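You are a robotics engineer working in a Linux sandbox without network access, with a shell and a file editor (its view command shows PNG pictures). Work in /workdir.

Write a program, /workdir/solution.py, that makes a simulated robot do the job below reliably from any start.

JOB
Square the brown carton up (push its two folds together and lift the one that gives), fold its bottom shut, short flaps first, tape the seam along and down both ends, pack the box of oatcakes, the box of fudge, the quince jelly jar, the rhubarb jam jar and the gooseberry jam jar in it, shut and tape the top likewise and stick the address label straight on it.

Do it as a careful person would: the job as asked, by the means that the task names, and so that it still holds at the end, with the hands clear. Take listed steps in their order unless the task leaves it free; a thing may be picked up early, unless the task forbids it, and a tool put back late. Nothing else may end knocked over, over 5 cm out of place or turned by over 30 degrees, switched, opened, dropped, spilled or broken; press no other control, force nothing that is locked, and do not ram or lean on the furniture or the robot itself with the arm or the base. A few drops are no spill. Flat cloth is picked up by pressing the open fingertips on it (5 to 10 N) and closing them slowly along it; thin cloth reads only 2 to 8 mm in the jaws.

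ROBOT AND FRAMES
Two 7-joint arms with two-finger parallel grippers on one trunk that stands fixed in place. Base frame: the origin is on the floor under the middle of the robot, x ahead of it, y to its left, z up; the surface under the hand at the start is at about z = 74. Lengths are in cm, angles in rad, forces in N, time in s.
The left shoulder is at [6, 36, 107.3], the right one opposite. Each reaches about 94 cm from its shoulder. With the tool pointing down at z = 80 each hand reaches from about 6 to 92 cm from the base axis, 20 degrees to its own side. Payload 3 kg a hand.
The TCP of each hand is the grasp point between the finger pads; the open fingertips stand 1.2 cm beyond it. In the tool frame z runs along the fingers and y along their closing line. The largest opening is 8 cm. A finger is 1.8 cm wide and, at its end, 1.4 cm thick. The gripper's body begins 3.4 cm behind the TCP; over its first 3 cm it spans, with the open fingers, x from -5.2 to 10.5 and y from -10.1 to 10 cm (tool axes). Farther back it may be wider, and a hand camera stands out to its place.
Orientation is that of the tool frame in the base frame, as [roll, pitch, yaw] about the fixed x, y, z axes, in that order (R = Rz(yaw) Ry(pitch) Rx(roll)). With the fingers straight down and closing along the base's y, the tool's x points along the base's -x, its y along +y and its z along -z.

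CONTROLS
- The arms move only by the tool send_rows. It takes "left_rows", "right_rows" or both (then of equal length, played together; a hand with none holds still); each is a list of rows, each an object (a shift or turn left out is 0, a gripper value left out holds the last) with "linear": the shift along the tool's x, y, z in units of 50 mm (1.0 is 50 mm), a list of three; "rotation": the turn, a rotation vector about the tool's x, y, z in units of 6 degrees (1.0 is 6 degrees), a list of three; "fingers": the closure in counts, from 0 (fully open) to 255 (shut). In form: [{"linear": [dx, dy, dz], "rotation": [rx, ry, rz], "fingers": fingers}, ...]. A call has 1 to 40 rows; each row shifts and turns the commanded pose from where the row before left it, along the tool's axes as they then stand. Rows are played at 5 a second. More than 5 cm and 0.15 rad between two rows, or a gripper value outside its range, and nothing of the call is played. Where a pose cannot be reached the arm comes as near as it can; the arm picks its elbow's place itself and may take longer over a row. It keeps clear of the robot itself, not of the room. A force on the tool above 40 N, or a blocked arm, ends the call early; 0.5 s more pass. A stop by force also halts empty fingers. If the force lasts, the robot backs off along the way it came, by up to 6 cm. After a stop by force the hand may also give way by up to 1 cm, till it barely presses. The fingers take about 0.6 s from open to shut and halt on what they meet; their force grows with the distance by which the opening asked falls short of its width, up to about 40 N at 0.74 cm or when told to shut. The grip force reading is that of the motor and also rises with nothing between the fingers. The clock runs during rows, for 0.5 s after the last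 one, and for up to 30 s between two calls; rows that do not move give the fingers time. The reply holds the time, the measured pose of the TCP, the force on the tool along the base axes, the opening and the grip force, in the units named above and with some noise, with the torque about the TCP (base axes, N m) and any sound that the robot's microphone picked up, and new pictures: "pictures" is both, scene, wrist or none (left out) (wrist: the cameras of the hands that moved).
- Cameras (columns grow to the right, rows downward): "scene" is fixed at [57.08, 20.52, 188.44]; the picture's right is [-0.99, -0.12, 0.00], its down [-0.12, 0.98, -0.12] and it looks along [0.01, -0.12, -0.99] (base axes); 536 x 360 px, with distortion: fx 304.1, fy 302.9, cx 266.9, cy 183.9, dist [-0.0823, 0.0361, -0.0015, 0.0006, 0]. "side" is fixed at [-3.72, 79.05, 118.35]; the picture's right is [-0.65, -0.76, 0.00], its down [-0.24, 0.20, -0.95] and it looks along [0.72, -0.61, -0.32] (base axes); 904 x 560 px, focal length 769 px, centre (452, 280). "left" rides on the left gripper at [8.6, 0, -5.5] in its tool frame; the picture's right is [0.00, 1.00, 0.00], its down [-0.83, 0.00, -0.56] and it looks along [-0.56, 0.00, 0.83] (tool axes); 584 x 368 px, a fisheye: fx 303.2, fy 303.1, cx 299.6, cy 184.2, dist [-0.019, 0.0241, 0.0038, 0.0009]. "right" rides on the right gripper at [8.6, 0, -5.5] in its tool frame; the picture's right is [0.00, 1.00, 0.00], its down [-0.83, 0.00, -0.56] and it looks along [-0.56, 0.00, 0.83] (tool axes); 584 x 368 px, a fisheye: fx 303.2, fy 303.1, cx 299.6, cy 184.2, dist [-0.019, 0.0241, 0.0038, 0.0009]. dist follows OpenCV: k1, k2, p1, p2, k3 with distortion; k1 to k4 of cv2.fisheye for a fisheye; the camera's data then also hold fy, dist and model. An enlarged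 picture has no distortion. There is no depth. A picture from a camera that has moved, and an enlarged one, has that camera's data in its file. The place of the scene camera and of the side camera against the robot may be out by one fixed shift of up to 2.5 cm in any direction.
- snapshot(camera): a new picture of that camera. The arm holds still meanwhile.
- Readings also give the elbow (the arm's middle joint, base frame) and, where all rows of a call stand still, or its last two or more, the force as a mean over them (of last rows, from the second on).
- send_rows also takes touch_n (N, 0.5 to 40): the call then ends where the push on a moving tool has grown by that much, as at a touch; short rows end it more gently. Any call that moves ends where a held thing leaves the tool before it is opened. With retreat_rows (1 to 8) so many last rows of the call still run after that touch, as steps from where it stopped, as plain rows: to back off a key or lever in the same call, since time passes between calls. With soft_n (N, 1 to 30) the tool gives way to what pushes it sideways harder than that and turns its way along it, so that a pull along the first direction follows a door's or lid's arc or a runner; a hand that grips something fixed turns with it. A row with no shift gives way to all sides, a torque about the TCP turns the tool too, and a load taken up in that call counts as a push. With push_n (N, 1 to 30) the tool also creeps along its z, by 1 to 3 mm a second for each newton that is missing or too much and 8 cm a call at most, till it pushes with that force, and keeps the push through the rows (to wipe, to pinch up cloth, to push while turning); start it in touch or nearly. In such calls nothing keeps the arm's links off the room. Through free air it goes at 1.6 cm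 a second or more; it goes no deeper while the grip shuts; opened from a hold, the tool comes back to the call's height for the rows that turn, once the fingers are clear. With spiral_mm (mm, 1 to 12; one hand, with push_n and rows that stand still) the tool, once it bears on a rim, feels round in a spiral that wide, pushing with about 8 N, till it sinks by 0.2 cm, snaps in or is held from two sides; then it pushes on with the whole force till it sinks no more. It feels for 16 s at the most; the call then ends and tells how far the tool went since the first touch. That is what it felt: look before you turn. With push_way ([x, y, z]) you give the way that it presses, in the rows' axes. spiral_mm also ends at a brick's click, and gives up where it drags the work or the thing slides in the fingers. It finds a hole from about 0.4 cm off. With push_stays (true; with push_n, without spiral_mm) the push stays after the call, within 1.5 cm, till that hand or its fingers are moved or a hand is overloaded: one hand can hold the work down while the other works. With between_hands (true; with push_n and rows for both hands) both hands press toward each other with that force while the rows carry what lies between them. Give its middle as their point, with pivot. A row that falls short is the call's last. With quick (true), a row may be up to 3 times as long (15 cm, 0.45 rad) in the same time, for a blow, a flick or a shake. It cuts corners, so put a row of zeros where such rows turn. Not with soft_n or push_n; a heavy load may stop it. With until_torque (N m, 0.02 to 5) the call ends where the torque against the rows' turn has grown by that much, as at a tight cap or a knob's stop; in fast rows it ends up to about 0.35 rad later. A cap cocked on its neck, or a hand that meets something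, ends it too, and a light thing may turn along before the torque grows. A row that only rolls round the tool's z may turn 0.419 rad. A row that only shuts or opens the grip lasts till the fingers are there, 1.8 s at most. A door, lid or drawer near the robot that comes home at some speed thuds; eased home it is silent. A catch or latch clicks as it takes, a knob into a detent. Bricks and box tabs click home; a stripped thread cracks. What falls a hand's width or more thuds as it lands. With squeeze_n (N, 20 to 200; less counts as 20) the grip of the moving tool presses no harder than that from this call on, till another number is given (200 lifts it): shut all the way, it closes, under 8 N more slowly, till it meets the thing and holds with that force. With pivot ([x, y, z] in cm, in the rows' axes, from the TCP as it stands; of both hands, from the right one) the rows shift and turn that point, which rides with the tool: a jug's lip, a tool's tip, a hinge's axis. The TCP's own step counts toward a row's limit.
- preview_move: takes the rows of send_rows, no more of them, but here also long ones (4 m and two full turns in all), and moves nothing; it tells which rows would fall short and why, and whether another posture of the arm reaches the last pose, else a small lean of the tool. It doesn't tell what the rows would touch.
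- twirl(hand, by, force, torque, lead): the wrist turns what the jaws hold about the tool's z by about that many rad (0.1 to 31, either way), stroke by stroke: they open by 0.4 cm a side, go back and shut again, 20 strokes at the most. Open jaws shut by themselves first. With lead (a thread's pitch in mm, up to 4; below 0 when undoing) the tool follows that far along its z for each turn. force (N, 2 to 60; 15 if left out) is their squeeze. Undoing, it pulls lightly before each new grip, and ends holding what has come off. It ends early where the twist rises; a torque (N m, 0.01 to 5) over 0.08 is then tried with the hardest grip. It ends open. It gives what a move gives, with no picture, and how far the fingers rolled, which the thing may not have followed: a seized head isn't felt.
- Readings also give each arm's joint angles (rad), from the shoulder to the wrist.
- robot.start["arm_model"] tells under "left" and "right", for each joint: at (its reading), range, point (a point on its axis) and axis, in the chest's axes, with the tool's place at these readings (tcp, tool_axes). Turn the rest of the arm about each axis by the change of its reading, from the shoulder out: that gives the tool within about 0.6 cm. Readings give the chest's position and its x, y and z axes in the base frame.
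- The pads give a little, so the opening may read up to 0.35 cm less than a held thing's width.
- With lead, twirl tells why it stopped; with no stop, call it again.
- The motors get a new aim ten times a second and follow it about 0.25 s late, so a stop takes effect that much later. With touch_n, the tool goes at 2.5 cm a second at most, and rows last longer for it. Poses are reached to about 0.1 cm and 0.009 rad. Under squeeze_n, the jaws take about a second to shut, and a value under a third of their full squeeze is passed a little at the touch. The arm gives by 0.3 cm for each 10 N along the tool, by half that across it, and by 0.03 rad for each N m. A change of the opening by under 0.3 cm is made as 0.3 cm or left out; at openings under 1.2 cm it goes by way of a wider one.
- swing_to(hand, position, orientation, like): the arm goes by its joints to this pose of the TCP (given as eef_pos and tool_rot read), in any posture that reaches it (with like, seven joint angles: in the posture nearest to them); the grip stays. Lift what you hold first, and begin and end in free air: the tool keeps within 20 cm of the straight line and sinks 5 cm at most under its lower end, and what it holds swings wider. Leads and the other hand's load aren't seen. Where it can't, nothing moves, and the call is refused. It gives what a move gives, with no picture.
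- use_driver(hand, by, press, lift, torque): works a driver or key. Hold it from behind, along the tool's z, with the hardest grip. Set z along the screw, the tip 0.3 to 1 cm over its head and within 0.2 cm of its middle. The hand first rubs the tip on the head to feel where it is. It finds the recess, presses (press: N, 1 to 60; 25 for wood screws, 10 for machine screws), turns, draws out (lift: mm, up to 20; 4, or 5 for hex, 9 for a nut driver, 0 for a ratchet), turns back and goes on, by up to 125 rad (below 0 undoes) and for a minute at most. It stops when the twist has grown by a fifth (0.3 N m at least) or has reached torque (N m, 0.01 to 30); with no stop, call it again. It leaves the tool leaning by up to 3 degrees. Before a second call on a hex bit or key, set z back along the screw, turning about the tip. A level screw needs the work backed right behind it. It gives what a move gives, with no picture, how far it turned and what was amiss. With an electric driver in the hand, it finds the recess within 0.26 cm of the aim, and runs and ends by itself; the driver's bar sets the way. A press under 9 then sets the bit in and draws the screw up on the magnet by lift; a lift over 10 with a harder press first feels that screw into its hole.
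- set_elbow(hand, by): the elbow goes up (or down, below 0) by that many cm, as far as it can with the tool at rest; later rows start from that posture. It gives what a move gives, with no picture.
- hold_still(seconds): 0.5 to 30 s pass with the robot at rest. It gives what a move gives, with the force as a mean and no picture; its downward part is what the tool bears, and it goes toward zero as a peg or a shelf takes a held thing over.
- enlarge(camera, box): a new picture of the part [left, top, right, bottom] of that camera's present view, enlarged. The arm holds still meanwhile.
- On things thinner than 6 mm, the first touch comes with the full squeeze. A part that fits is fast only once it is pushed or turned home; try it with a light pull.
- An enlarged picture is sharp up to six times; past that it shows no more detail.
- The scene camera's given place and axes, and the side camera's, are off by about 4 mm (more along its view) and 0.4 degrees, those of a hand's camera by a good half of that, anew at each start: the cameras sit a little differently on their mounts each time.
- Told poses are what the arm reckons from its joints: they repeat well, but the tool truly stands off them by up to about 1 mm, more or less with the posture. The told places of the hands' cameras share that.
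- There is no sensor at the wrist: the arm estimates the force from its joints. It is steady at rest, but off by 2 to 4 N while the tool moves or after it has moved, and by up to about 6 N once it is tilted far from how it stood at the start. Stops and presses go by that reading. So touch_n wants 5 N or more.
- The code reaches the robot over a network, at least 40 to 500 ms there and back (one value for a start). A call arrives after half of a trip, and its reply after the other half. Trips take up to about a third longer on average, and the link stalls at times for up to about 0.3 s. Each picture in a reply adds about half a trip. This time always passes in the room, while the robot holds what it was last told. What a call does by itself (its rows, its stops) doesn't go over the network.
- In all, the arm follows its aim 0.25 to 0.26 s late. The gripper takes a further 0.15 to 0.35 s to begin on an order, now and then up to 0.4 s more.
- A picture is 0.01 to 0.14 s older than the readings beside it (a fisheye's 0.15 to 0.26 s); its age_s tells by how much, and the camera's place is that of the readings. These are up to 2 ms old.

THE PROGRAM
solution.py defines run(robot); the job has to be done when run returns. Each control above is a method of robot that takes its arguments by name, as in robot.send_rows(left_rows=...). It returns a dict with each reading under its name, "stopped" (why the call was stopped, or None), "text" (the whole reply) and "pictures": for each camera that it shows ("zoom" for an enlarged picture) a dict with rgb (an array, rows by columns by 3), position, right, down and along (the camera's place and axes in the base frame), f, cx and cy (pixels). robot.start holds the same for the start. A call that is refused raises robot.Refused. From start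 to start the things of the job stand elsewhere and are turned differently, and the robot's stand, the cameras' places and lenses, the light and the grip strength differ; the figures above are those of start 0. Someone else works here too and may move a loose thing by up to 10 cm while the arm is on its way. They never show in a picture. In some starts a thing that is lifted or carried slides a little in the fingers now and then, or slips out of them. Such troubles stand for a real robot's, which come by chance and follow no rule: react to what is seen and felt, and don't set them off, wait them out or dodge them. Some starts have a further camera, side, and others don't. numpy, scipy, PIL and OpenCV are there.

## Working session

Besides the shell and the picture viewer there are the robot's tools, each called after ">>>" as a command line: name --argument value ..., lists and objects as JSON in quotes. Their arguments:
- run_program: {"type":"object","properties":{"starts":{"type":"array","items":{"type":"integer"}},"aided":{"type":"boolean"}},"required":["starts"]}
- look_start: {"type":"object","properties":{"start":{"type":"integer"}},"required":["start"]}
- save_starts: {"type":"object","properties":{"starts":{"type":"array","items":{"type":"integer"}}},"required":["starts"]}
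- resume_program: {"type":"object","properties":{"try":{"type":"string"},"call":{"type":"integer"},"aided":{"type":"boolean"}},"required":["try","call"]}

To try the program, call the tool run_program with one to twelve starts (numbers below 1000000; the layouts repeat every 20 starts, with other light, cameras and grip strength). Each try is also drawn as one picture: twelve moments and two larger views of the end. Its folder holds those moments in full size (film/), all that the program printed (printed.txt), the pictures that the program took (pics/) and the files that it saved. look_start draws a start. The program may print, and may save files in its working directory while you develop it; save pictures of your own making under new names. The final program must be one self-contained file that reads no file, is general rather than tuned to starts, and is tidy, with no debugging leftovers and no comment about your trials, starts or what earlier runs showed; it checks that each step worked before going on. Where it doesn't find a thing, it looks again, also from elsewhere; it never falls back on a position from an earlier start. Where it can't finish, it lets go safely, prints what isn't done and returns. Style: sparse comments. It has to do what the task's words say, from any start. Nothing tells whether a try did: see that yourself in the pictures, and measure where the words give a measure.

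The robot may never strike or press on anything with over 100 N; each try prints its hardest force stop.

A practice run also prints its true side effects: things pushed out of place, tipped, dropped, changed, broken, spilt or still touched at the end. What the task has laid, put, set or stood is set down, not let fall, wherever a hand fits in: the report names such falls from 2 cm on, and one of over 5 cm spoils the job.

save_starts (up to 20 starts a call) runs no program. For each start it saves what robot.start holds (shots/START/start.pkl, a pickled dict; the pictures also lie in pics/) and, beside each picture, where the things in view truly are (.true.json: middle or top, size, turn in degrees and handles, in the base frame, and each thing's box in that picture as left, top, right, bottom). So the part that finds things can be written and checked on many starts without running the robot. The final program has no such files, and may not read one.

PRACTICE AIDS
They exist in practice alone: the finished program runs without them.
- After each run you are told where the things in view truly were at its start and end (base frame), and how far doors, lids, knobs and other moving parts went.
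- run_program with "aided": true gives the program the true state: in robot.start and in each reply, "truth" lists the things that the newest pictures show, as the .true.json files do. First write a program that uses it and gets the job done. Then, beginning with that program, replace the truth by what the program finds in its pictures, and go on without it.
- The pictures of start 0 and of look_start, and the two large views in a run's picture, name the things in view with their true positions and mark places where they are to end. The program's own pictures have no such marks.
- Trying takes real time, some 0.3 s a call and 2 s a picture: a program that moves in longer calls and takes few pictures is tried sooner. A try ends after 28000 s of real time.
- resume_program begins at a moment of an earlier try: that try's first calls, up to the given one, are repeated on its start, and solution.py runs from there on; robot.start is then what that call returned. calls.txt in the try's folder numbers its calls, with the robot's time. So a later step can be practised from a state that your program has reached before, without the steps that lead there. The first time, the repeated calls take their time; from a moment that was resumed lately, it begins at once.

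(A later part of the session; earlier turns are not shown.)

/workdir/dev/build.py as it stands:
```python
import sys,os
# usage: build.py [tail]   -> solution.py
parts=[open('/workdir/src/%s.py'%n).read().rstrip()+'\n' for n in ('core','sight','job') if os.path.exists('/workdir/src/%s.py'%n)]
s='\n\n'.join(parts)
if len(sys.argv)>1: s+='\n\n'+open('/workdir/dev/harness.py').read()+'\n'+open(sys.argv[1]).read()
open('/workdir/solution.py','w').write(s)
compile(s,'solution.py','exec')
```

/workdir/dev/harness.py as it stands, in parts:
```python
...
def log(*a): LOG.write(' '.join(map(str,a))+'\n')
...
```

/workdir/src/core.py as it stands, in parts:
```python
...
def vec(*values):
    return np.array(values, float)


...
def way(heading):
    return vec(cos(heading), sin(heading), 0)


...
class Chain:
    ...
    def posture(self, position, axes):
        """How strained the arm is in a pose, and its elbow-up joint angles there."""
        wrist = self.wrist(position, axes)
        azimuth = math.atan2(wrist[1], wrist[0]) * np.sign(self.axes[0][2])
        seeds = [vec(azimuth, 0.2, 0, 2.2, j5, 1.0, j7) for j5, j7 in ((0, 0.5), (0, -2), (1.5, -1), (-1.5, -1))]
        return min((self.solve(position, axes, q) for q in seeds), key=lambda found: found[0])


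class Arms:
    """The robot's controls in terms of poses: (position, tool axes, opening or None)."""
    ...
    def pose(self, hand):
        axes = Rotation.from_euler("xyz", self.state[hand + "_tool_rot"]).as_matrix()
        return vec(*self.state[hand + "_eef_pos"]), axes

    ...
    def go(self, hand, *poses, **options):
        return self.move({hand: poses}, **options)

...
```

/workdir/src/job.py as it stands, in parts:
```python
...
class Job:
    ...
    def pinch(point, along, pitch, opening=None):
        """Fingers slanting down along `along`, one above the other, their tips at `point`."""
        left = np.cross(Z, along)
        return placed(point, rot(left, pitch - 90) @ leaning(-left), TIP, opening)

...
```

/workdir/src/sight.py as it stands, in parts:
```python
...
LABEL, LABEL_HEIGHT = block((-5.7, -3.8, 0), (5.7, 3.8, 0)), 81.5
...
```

View /workdir/runs/102_start174/film.png

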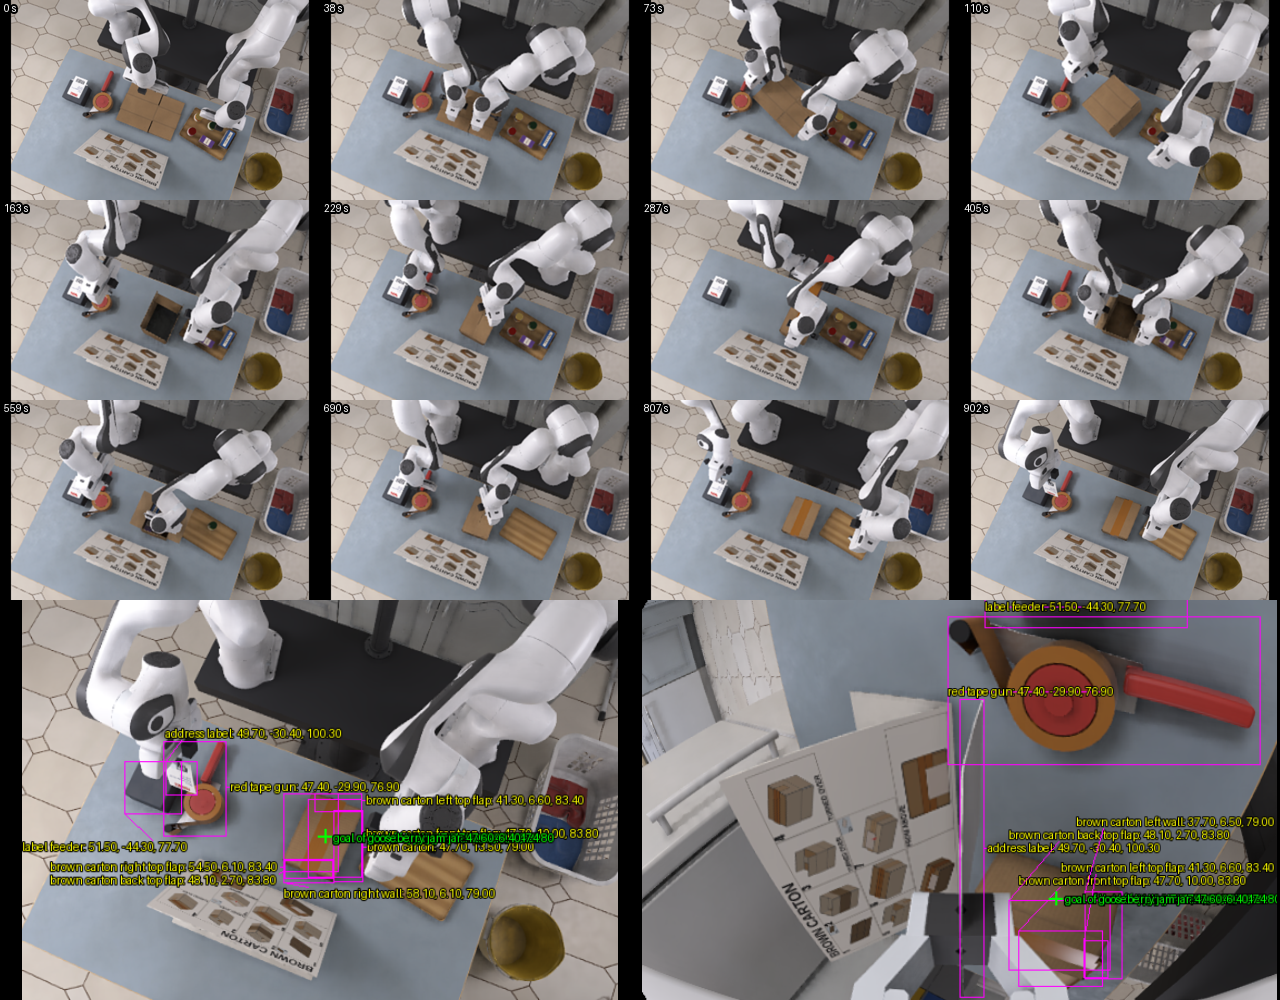

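View /workdir/runs/102_start172/film.png

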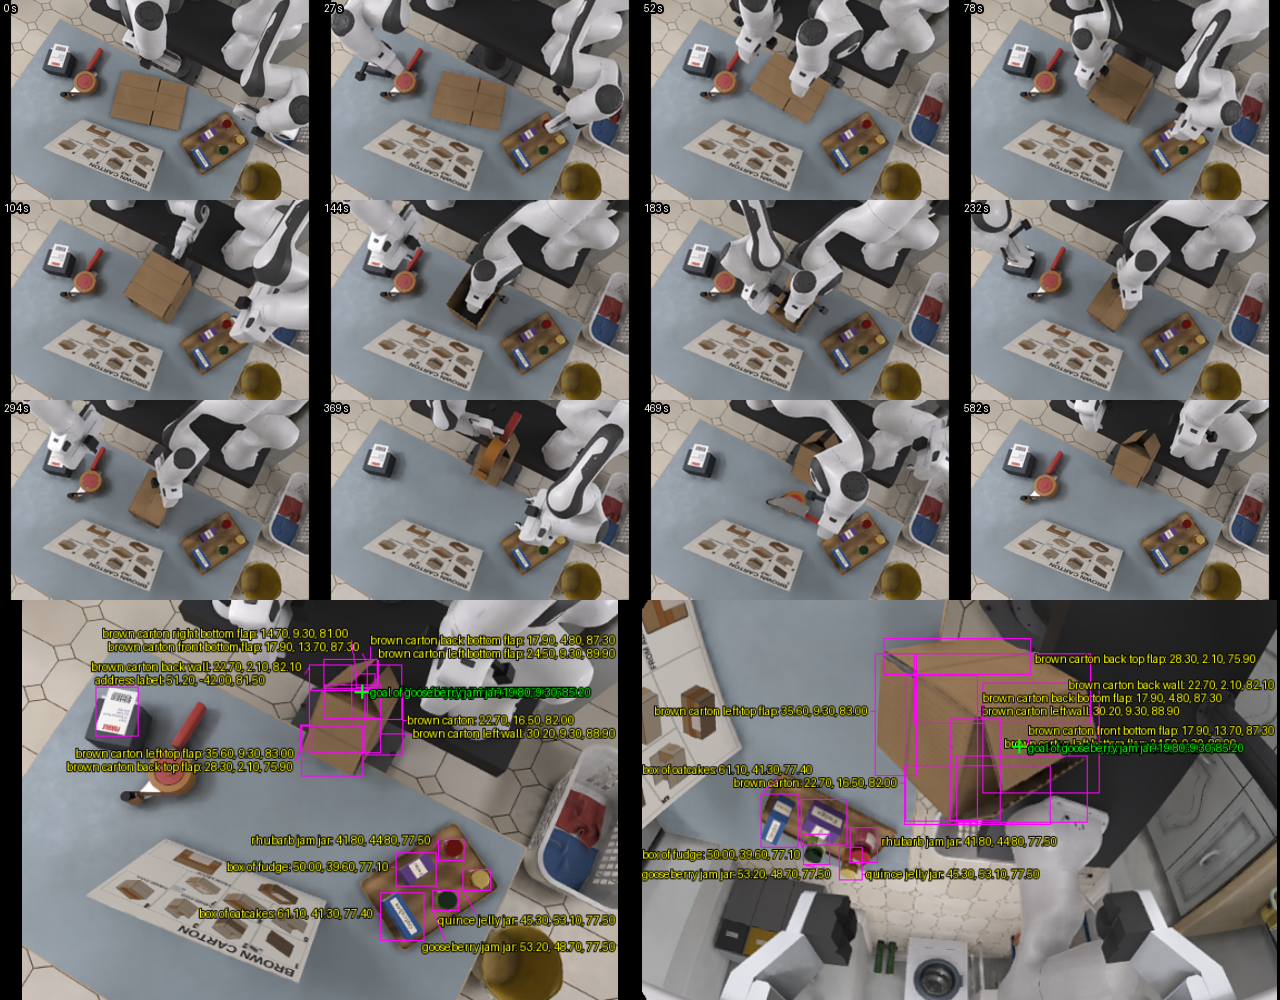

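```bash
cd /workdir && cat > /tmp/t.py <<'EOF'
def trial(robot):
    a=Arms(robot); r=robot._r; ch=a.chains['right']; log('low',ch.low,'high',ch.high)
    def show(tag): log(tag,a.pose('right')[0],'z',a.pose('right')[1][:,2],'q',vec(*a.state['right_joint angles']),'elbow',a.state['right_elbow'])
    show('start'); job=JOB[0]=Job(robot); job.arms=a
    p,R=a.pose('right'); log('best',ch.posture(p,R))
    place,along=vec(48.9,-44.3,LABEL_HEIGHT),way(0)
    for x,z,pitch in ((0,22,85),(-6,5,57),(-3.4,0,57),(-3,6,57),(0,14,62),(2,22,85)): log(x,z,pitch,ch.posture(*job.pinch(place+along*x+Z*z,along,pitch)[:2]))
    def hand(x,z,opening=None,pitch=57): return job.pinch(place+along*x+Z*z,along,pitch,opening)
    for poses in ([hand(-3,6)],[hand(0,14,pitch=62)],[hand(2,22,pitch=85)]):
        rows,_=a.rows({'right':poses},1.2,0.14); log(r.preview_move(right_rows=rows['right'])['text'][:500])
        try: a.go('right',*poses,step=1.2)
        except Trouble as e: log(e)
        show('after')
EOF
python3 dev/build.py /tmp/t.py; ls runs/102_start172/pics/*.png | xargs -n1 basename | tr '\n' ' ' | cut -c400-; awk '{printf "%s:%s:%s ", $1,$2,substr($4,1,2)}' runs/102_start172/calls.txt | cut -d' ' -f115-225
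```

```text
ht.png 132_right.png 137_right.png 148_left.png 149_right.png 154_right.png 156_right.png 158_right.png 162_left.png 163_right.png 174_left.png 175_right.png 182_right.png 183_right.png 185_right.png 189_right.png 194_right.png 255_left.png 256_right.png 258_left.png 259_right.png 265_right.png 267_right.png 269_right.png 272_left.png 273_right.png 276_left.png 277_right.png 282_right.png 284_right.png 286_right.png 301_left.png 302_right.png 304_left.png 305_right.png 310_right.png 313_right.png 315_right.png 318_left.png 319_right.png 321_left.png 322_right.png 326_left.png 327_right.png 330_left.png 331_right.png 335_left.png 336_right.png 338_left.png 339_right.png 343_left.png 344_right.png 346_left.png 347_right.png 
115:232.2:se 116:233.3:se 117:234.7:se 118:237.1:sw 119:239.6:sw 120:239.9:sn 121:240.2:sn 122:243.2:se 123:245.8:sw 124:247.6:se 125:247.8:sn 126:252.0:sw 127:252.3:sn 128:255.8:sw 129:256.0:sn 130:264.2:sw 131:266.8:sw 132:267.2:sn 133:267.5:sn 134:269.4:sw 135:271.2:sw 136:275.1:se 137:276.9:se 138:279.5:se 139:283.1:se 140:284.2:se 141:285.6:sw 142:286.9:sw 143:287.1:sn 144:287.5:sn 145:289.8:se 146:292.5:se 147:294.5:se 148:295.6:se 149:296.8:sw 150:297.1:sn 151:297.9:sn 152:300.9:sw 153:301.1:sn 154:304.3:se 155:307.0:se 156:308.6:se 157:308.9:sn 158:313.1:se 159:315.3:se 160:316.9:sw 161:317.1:sn 162:319.4:se 163:320.5:se 164:321.5:se 165:322.4:se 166:323.4:se 167:324.3:se 168:325.3:se 169:326.2:se 170:327.2:se 171:328.2:se 172:329.1:se 173:330.1:se 174:331.0:se 175:333.9:se 176:335.5:se 177:337.1:se 178:338.6:se 179:339.5:se 180:340.5:se 181:343.4:se 182:345.1:se 183:346.1:se 184:347.0:se 185:349.0:se 186:349.9:se 187:350.9:se 188:353.0:se 189:354.1:se 190:355.1:se 191:357.4:se 192:358.4:se 193:359.3:se 194:361.8:se 195:362.8:se 196:363.8:se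 197:369.1:se 198:371.8:se 199:373.6:se 200:374.7:se 201:375.7:se 202:376.6:se 203:377.6:se 204:378.5:se 205:379.5:se 206:380.4:se 207:381.8:se 208:382.8:se 209:385.5:ho 210:386.5:se 211:388.0:se 212:390.1:se 213:392.9:ho 214:394.0:se 215:395.3:se 216:396.9:sw 217:400.2:sw 218:400.4:sn 219:400.8:sn 220:404.5:se 221:404.8:sn 222:405.1:sn 223:406.8:se 224:410.6:se 225:413.3:sw
```

>>> resume_program --try "102_start174" --call 418

```text
start 174: the program ran to its end; ended at 819 s after 6 calls; force stops 0; side effects: parcel label is still touched; picture: runs/103_start174/film.png
truly, at the start (base frame, cm): brown carton middle [45.4, 5.7, 74.2], turned -90.0 degrees; box of oatcakes middle [45.3, 44.0, 77.4], turned -11.0 degrees; brown carton inside top [41.2, 5.7, 81.3], turned -90.0 degrees; box of fudge middle [50.5, 34.0, 77.1], turned -11.0 degrees; quince jelly jar middle [39.2, 25.3, 77.5], turned -11.0 degrees; rhubarb jam jar middle [48.2, 24.6, 77.5], turned -11.0 degrees; gooseberry jam jar middle [40.9, 34.2, 77.5], turned -11.0 degrees; address label middle [48.9, -44.3, 81.5], turned -90.0 degrees; preserves tray middle [45.4, 33.8, 74.5], turned -11.0 degrees; brown carton back bottom flap middle [37.1, -8.3, 75.1], turned to 0.0 degrees (shut 90.0, open 0.0); brown carton back wall middle [45.5, -8.3, 75.1], turned to 178.0 degrees (shut 90.0, open 0.0); brown carton left wall middle [45.5, 8.7, 74.8], turned to 2.0 degrees (shut 90.0, open 0.0); brown carton left bottom flap middle [37.5, 8.7, 74.8], turned to 0.0 degrees (shut 90.0, open 0.0); brown carton right bottom flap middle [37.5, -11.3, 74.4], turned to -0.0 degrees (shut 90.0, open 0.0); brown carton right wall middle [45.5, -11.3, 74.4], turned to 2.0 degrees (shut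 90.0, open 0.0); brown carton front bottom flap middle [37.1, 5.7, 74.2], turned to 0.0 degrees (shut 90.0, open 0.0)
truly, at the end (base frame, cm): brown carton middle [47.7, 13.5, 79.0], turned -1.0 degrees; box of oatcakes middle [43.4, 1.7, 77.7], turned 176.0 degrees; brown carton inside top [47.6, 6.4, 74.8], turned -1.0 degrees; box of fudge middle [53.1, 1.8, 77.5], turned -86.0 degrees; quince jelly jar middle [53.8, 8.1, 77.8], turned -10.0 degrees; rhubarb jam jar middle [48.1, 8.6, 77.4], turned -11.0 degrees; gooseberry jam jar middle [42.4, 8.6, 77.8], turned -53.0 degrees; address label middle [50.5, -44.2, 94.2], turned -90.0 degrees; label feeder middle [51.5, -44.3, 77.7], turned -90.0 degrees; red tape gun middle [47.4, -29.9, 76.9], turned 0.0 degrees; brown carton front top flap middle [47.7, 10.0, 83.8], turned to 90.3 degrees (shut 90.0, open 0.0); brown carton left top flap middle [41.3, 6.6, 83.4], turned to 90.0 degrees (shut 90.0, open 0.0); preserves tray middle [45.4, 33.8, 74.5], turned -11.0 degrees; brown carton right top flap middle [54.5, 6.1, 83.4], turned to 90.0 degrees (shut 90.0, open 0.0); brown carton back top flap middle [48.1, 2.7, 83.8], turned to 90.3 degrees (shut 90.0, open 0.0); brown carton left wall middle [37.7, 6.5, 79.0], turned to 87.5 degrees (shut 90.0, open 0.0)
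truly, parts that move: brown carton back bottom flap turns from 90 (shut) to 0 (open) degrees: 0 at the start, -1.9 to 90.3 on the way, 90 at the end; brown carton back wall turns from 90 (shut) to 0 (open) degrees: 178 at the start, 45 to 178 on the way, 92.5 at the end; brown carton left wall turns from 90 (shut) to 0 (open) degrees: 2 at the start, 2 to 135 on the way, 87.5 at the end; brown carton left bottom flap turns from 90 (shut) to 0 (open) degrees: 0 at the start, 0 to 103.5 on the way, 89.7 at the end; brown carton right bottom flap turns from 90 (shut) to 0 (open) degrees: -0 at the start, -0.1 to 102.9 on the way, 89.7 at the end; brown carton right wall turns from 90 (shut) to 0 (open) degrees: 2 at the start, 2 to 135 on the way, 87.5 at the end; brown carton front bottom flap turns from 90 (shut) to 0 (open) degrees: 0 at the start, -1.5 to 90.3 on the way, 90 at the end; brown carton left top flap turns from 90 (shut) to 0 (open) degrees: 0 at the start, 0 to 103.7 on the way, 90 at the end
```

```bash
cd /workdir && cp backup/solution_102.py solution.py; d=$(ls -d runs/103*); cat $d/log.txt | cut -c1-420
```

```text
low [-2.86 -1.73 -2.86  0.1  -2.86 -0.58 -3.65] high [2.86 1.73 2.86 3.04 2.86 3.12 2.08]
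start [ 45.1  -44.38  84.73] z [ 0.55 -0.01 -0.84] q [ 1.24 -0.73 -1.87  2.7  -2.32  0.36 -0.14] elbow [5.99, -60.1, 129.28]
best (np.float64(0.22378058976139265), array([-1.92,  0.75,  1.28,  2.7 , -2.31,  0.38, -0.17]))
0 22 85 (np.float64(0.013574402036490383), array([-0.19, -0.35, -0.01,  2.53,  0.02,  0.87, -1.78]))
-6 5 57 (np.float64(0.323430626125675), array([ 0.97, -0.75, -1.7 ,  2.82, -2.19,  0.36, -0.33]))
-3.4 0 57 (np.float64(0.2147723973213571), array([-1.88,  0.84,  1.2 ,  2.69, -2.38,  0.44, -0.18]))
-3 6 57 (np.float64(0.24622728839148664), array([-0.48,  0.06,  0.06,  2.97, -0.5 , -0.48, -1.48]))
0 14 62 (np.float64(0.08681958203834333), array([-0.23, -0.27,  0.16,  2.84,  0.76,  0.11, -2.38]))
2 22 85 (np.float64(0.009406247168000108), array([-0.18, -0.29, -0.  ,  2.47,  0.02,  0.87, -1.77]))
every row is in reach
#1 trial:2087 t=814 R[ 45.2 -44.3  88.6] F[ 1 -1 -1] w0.05 q3=-1.7 | 
after [ 45.17 -44.28  88.57] z [ 0.55  0.   -0.84] q [ 1.12 -0.57 -1.71  2.71 -2.19  0.22 -0.15] elbow [5.49, -55.7, 133.3]
every row is in reach
#2 trial:2087 t=817 R[ 48.2 -44.3  96.6] F[ 2  0 -2] w0.05
after [ 48.23 -44.31  96.56] z [ 0.48  0.   -0.88] q [ 0.38 -0.03 -0.74  2.38 -2.68 -0.35  0.81] elbow [12.91, -39.2, 139.1]
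right hand would fall short: row 3, 4, 5, 6, 7, 8 (row 3: joint 5, 6 at its end (1 is at the shoulder); short by 0.5 cm and 0.017 rad; another posture of the arm reaches the last pose)
#3 trial:2087 t=818 R[ 49.  -44.3  99.2] F[ 0  1 -1] w0.05 j5:-0.01 right hand out of reach, approached as far as the arm can: row 3 (row 3: joint 5, 6 at its end (1 is at the shoulder); short by 0.5 cm and 0.017 rad)
a hand did not get where it was sent
after [ 49.01 -44.27  99.21] z [ 0.36  0.01 -0.93] q [ 0.48  0.05 -0.77  2.2  -2.88 -0.57  1.08] elbow [15.3, -37.7, 138.6]
```

```bash
cd /workdir; wc -l src/*.py
```

```text
  259 src/core.py
 1194 src/job.py
  460 src/sight.py
 1913 total
```

```bash
cd /workdir; cat src/core.py
```

```text
"""Erect, tape, pack, close and label a carton with two arms. Lengths in cm, angles in degrees."""
import math
from collections import Counter
from contextlib import suppress
from itertools import cycle, product

import cv2
import numpy as np
from scipy.spatial.transform import Rotation

X, Y, Z = np.eye(3)
SIDE = {"left": 1, "right": -1}
TABLE = 74.0
OPEN, SHUT = 8.0, 0.0
WRIST, REACH = 21.0, 78.8  # from the wrist to the TCP, and at most to the shoulder
DESCENT = 2.2  # per row at most, which keeps an unforeseen contact mild


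class Trouble(Exception):
    """A step did not work."""


class Astray(Trouble):
    """A hand did not get where it was sent."""


def vec(*values):
    return np.array(values, float)


def unit(v):
    return np.asarray(v, float) / np.linalg.norm(v)


def sin(angle):
    return math.sin(math.radians(angle))


def cos(angle):
    return math.cos(math.radians(angle))


def way(heading):
    return vec(cos(heading), sin(heading), 0)


def heading_of(axes):
    return math.degrees(math.atan2(axes[1, 0], axes[0, 0]))


def wrap(angle, period=360):
    return (angle + period / 2) % period - period / 2


def turned(vector):
    return Rotation.from_rotvec(vector).as_matrix()


def rotvec(matrix):
    return Rotation.from_matrix(matrix).as_rotvec()


def rot(axis, angle):
    return turned(unit(axis) * math.radians(angle))


def frame(z, x):
    z = unit(z)
    x = unit(x - z * (x @ z))
    return np.column_stack([x, np.cross(z, x), z])


def leaning(out, tilt=0.0):
    """Tool axes: fingers down, camera towards `out`, the wrist leaning that way by `tilt`."""
    return frame(-Z * cos(tilt) - out * sin(tilt), out * cos(tilt) - Z * sin(tilt))


def placed(point, axes, spot, opening=None):
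    """The pose that puts `spot` (tool frame) at `point`."""
    return point - axes @ spot, axes, opening


class Chain:
    """Kinematics of one arm, used to choose postures that are far from the joint limits."""

    def __init__(self, model, chest):
        self.rest = vec(*model["at"])
        self.low, self.high = np.array(model["range"]).T
        self.points = np.array(model["point"]) + chest
        self.axes = np.array([unit(a) for a in model["axis"]])
        self.tcp = vec(*model["tcp"]) + chest
        u, _, v = np.linalg.svd(np.array(model["tool_axes"]).T)
        self.tool = u @ v
        self.skew = [np.cross(np.eye(3), a) for a in self.axes]

    def forward(self, q):
        turn, shift = np.eye(3), np.zeros(3)
        points, axes = np.empty((7, 3)), np.empty((7, 3))
        for i, (angle, k) in enumerate(zip(q - self.rest, self.skew)):
            points[i], axes[i] = turn @ self.points[i] + shift, turn @ self.axes[i]
            turn = turn @ (np.eye(3) + math.sin(angle) * k + (1 - math.cos(angle)) * k @ k)
            shift = points[i] - turn @ self.points[i]
        return turn @ self.tcp + shift, turn @ self.tool, points, axes

    def solve(self, position, axes, q):
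        middle, half = (self.low + self.high) / 2, (self.high - self.low) / 2
        for i in range(60):
            p, r, points, joints = self.forward(q)
            miss = np.r_[(position - p) / 30, rotvec(axes @ r.T)]
            jacobian = np.r_[np.cross(joints, p - points).T / 30, joints.T]
            inverse = jacobian.T @ np.linalg.inv(jacobian @ jacobian.T + 1e-3 * np.eye(6))
            change = inverse @ miss
            if i < 48:
                strain = ((q - middle) / half) ** 5
                strain[2] += 0.15 * q[2]
                change -= 0.5 * (np.eye(7) - inverse @ jacobian) @ strain
            q = np.clip(q + change * min(1, 0.4 / (np.abs(change).max() + 1e-9)), self.low, self.high)
        return 100 * np.abs(miss).max() + (((q - middle) / half) ** 6).sum() / 6 + 0.075 * q[2] ** 2, q

    def wrist(self, position, axes):
        """From the shoulder to the wrist."""
        return position - WRIST * axes[:, 2] - self.points[1]

    def posture(self, position, axes):
        """How strained the arm is in a pose, and its elbow-up joint angles there."""
        wrist = self.wrist(position, axes)
        azimuth = math.atan2(wrist[1], wrist[0]) * np.sign(self.axes[0][2])
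        seeds = [vec(azimuth, 0.2, 0, 2.2, j5, 1.0, j7) for j5, j7 in ((0, 0.5), (0, -2), (1.5, -1), (-1.5, -1))]
        return min((self.solve(position, axes, q) for q in seeds), key=lambda found: found[0])


class Arms:
    """The robot's controls in terms of poses: (position, tool axes, opening or None)."""

    def __init__(self, robot):
        self.robot = robot
        self.state = robot.start
        self.heard = Counter()
        self.chains = {h: Chain(robot.start["arm_model"][h], vec(*robot.start["chest position"])) for h in SIDE}
        self.aim = {h: self.pose(h) for h in SIDE}

    def pose(self, hand):
        axes = Rotation.from_euler("xyz", self.state[hand + "_tool_rot"]).as_matrix()
        return vec(*self.state[hand + "_eef_pos"]), axes

    def force(self, hand):
        return vec(*self.state[hand + "_ft_force"])

    def width(self, hand):
        return self.state[hand + "_width"]

    def note(self, reply):
        self.state = reply
        for line in reply["text"].splitlines():
            if line.startswith("heard:"):
                self.heard.update(line[6:].replace(",", " ").split())
        return reply

    def astray(self, hand):
        (position, axes), (aimed, aimed_axes) = self.pose(hand), self.aim[hand]
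        return np.linalg.norm(position - aimed) > 2.2 or np.linalg.norm(rotvec(axes.T @ aimed_axes)) > 0.15

    def within_reach(self, hand, pose):
        """The pose, with the wrist leant towards the shoulder if the arm is too short for it."""
        position, axes, *rest = pose
        for _ in range(3):
            arm = self.chains[hand].wrist(position, axes)
            axes = turned(unit(np.cross(arm, Z)) * np.clip((np.linalg.norm(arm) - REACH) / WRIST, 0, 0.25)) @ axes
        return position, axes, *rest

    def rows(self, paths, step, turn):
        rows, trail = {h: [] for h in paths}, {h: [self.aim[h]] for h in paths}
        for poses in zip(*([self.within_reach(h, pose) for pose in paths[h]] for h in paths)):
            count = 1
            for hand, (position, axes, _) in zip(paths, poses):
                p, r = trail[hand][-1]
                need = max(np.linalg.norm(position - p) / step, (p - position)[2] / DESCENT, np.linalg.norm(rotvec(r.T @ axes)) / turn)
                count = max(count, math.ceil(need - 1e-6))
            for hand, (position, axes, opening) in zip(paths, poses):
                p, r = trail[hand][-1]
                shift, twist = (position - p) / count, rotvec(r.T @ axes) / count
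                for _ in range(count):
                    row = {"linear": list(r.T @ shift / 5), "rotation": list(twist / math.radians(6))}
                    if opening is not None:
                        row["fingers"] = int(round(255 * (1 - min(max(opening, 0), OPEN) / OPEN)))
                    p, r = p + shift, r @ turned(twist)
                    rows[hand].append(row)
                    trail[hand].append((p, r))
        return rows, trail

    def move(self, paths, step=3.5, turn=0.14, **options):
        """Go straight through the poses given for each hand. True if a touch ended the move."""
        rows, trail = self.rows(paths, step, turn)
        total = len(next(iter(rows.values())))
        for first in range(0, total, 40):
            reply = self.note(self.robot.send_rows(**{h + "_rows": rows[h][first:first + 40] for h in rows}, **options))
            if reply["stopped"]:
                for hand in paths:
                    self.aim[hand] = self.pose(hand)
                if "touch_n" in options and not any(w in reply["stopped"] for w in ("passed its limit", "left the tool")):
                    return True
                raise Trouble(reply["stopped"])
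            for hand in paths:
                self.aim[hand] = trail[hand][min(first + 40, total)]
            if any(self.astray(hand) for hand in paths):
                self.aim.update({hand: self.pose(hand) for hand in paths})
                raise Astray("a hand did not get where it was sent")
        return False

    def go(self, hand, *poses, **options):
        return self.move({hand: poses}, **options)

    def shifted(self, hand, shift, opening=None):
        return self.aim[hand][0] + shift, self.aim[hand][1], opening

    def grip(self, hand, opening, **options):
        self.go(hand, *[self.shifted(hand, 0, opening)] * 2, **options)
        return self.width(hand)

    def try_swing(self, hand, position, axes):
        try:
            reply = self.note(self.robot.swing_to(hand=hand, position=list(position), like=list(self.chains[hand].posture(position, axes)[1]),
                                                  orientation=list(Rotation.from_matrix(axes).as_euler("xyz"))))
        except self.robot.Refused:
            return False
        self.aim[hand] = self.pose(hand)
        if reply["stopped"]:
            raise Trouble(reply["stopped"])
        return True

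    def swing(self, hand, pose):
        """A move through free air that also resets the arm's posture; by rows where the arm finds no such way."""
        position, axes = self.within_reach(hand, pose)[:2]
        for share in (0.25, 0.35, 0.5, 0.7, 1):
            if self.try_swing(hand, position, axes):
                return
            p, r = self.aim[hand]
            try:
                self.go(hand, (p + (position - p) * share, r @ turned(rotvec(r.T @ axes) * share), None))
            except Astray:
                if share == 1:
                    raise
                self.unwind(hand)

    def unwind(self, hand):
        """Free an arm that is wound up against its joint limits."""
        with suppress(self.robot.Refused):
            self.note(self.robot.set_elbow(hand=hand, by=30))
        self.try_swing(hand, self.aim[hand][0] + Z * 3, self.aim[hand][1])

    def rise(self, *hands):
        for _ in range(3):
            low = [h for h in hands if self.aim[h][0][2] < 105]
            try:
                return low and self.move({h: [self.shifted(h, Z * (106 - self.aim[h][0][2]))] for h in low})
            except Astray:
                for hand in low:
                    if self.aim[hand][0][2] < 105:
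                        self.unwind(hand)
```

```bash
cd /workdir; ls -l --time-style=full-iso solution.py backup/solution_102.py; cmp solution.py backup/solution_102.py && echo "identical to build 102"; grep -nE "open\(|pickle|truth|def trial|^def run" solution.py; ls runs | tail -12; for s in 170 171 172 173 174 175 176 177 178 179; do echo "== $s"; cat runs/102_start$s/printed.txt | cut -c1-160; done
```

```text
-rw-r--r-- 1 agent agent 98654 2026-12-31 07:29:31.049508428 +0000 backup/solution_102.py
-rw-r--r-- 1 agent agent 98654 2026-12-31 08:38:31.782803229 +0000 solution.py
identical to build 102
1908:def run(robot):
101_start166
102_start170
102_start171
102_start172
102_start173
102_start174
102_start175
102_start176
102_start177
102_start178
102_start179
103_start174
== 170
== 171
== 172
Trying again: stopped in row 7 (right hand): the held thing left the tool.
Trying again: stopped in row 2 (right hand): the force on the tool passed its limit at 47 N (the readings are from after the stop).
Trying again: the tape gun lies where the hand cannot get at it.
Trying again: the carton is not as it should be.
Trying again: the carton is not as it should be.
Trying again: the carton is not as it should be.
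Stopped: the carton is not as it should be. Not done: shutting and taping the bottom, turning it over, packing, shutting and taping the top, sticking the label 
== 173
== 174
Trying again: a hand did not get where it was sent.
Trying again: a hand did not get where it was sent.
Trying again: a hand did not get where it was sent.
Trying again: a hand did not get where it was sent.
Trying again: a hand did not get where it was sent.
Trying again: a hand did not get where it was sent.
Stopped: a hand did not get where it was sent. Not done: sticking the label on.
== 175
== 176
== 177
Trying again: the tape gun is not in the fingers as it should be.
Trying again: stopped in row 8 (right hand): the force on the tool passed its limit at 62 N (the readings are from after the stop).
Trying again: stopped in row 7 (left hand): the held thing left the tool.
== 178
Trying again: stopped in row 4 (left hand): the held thing left the tool.
Trying again: the tape does not cover the seam and both ends.
== 179
```

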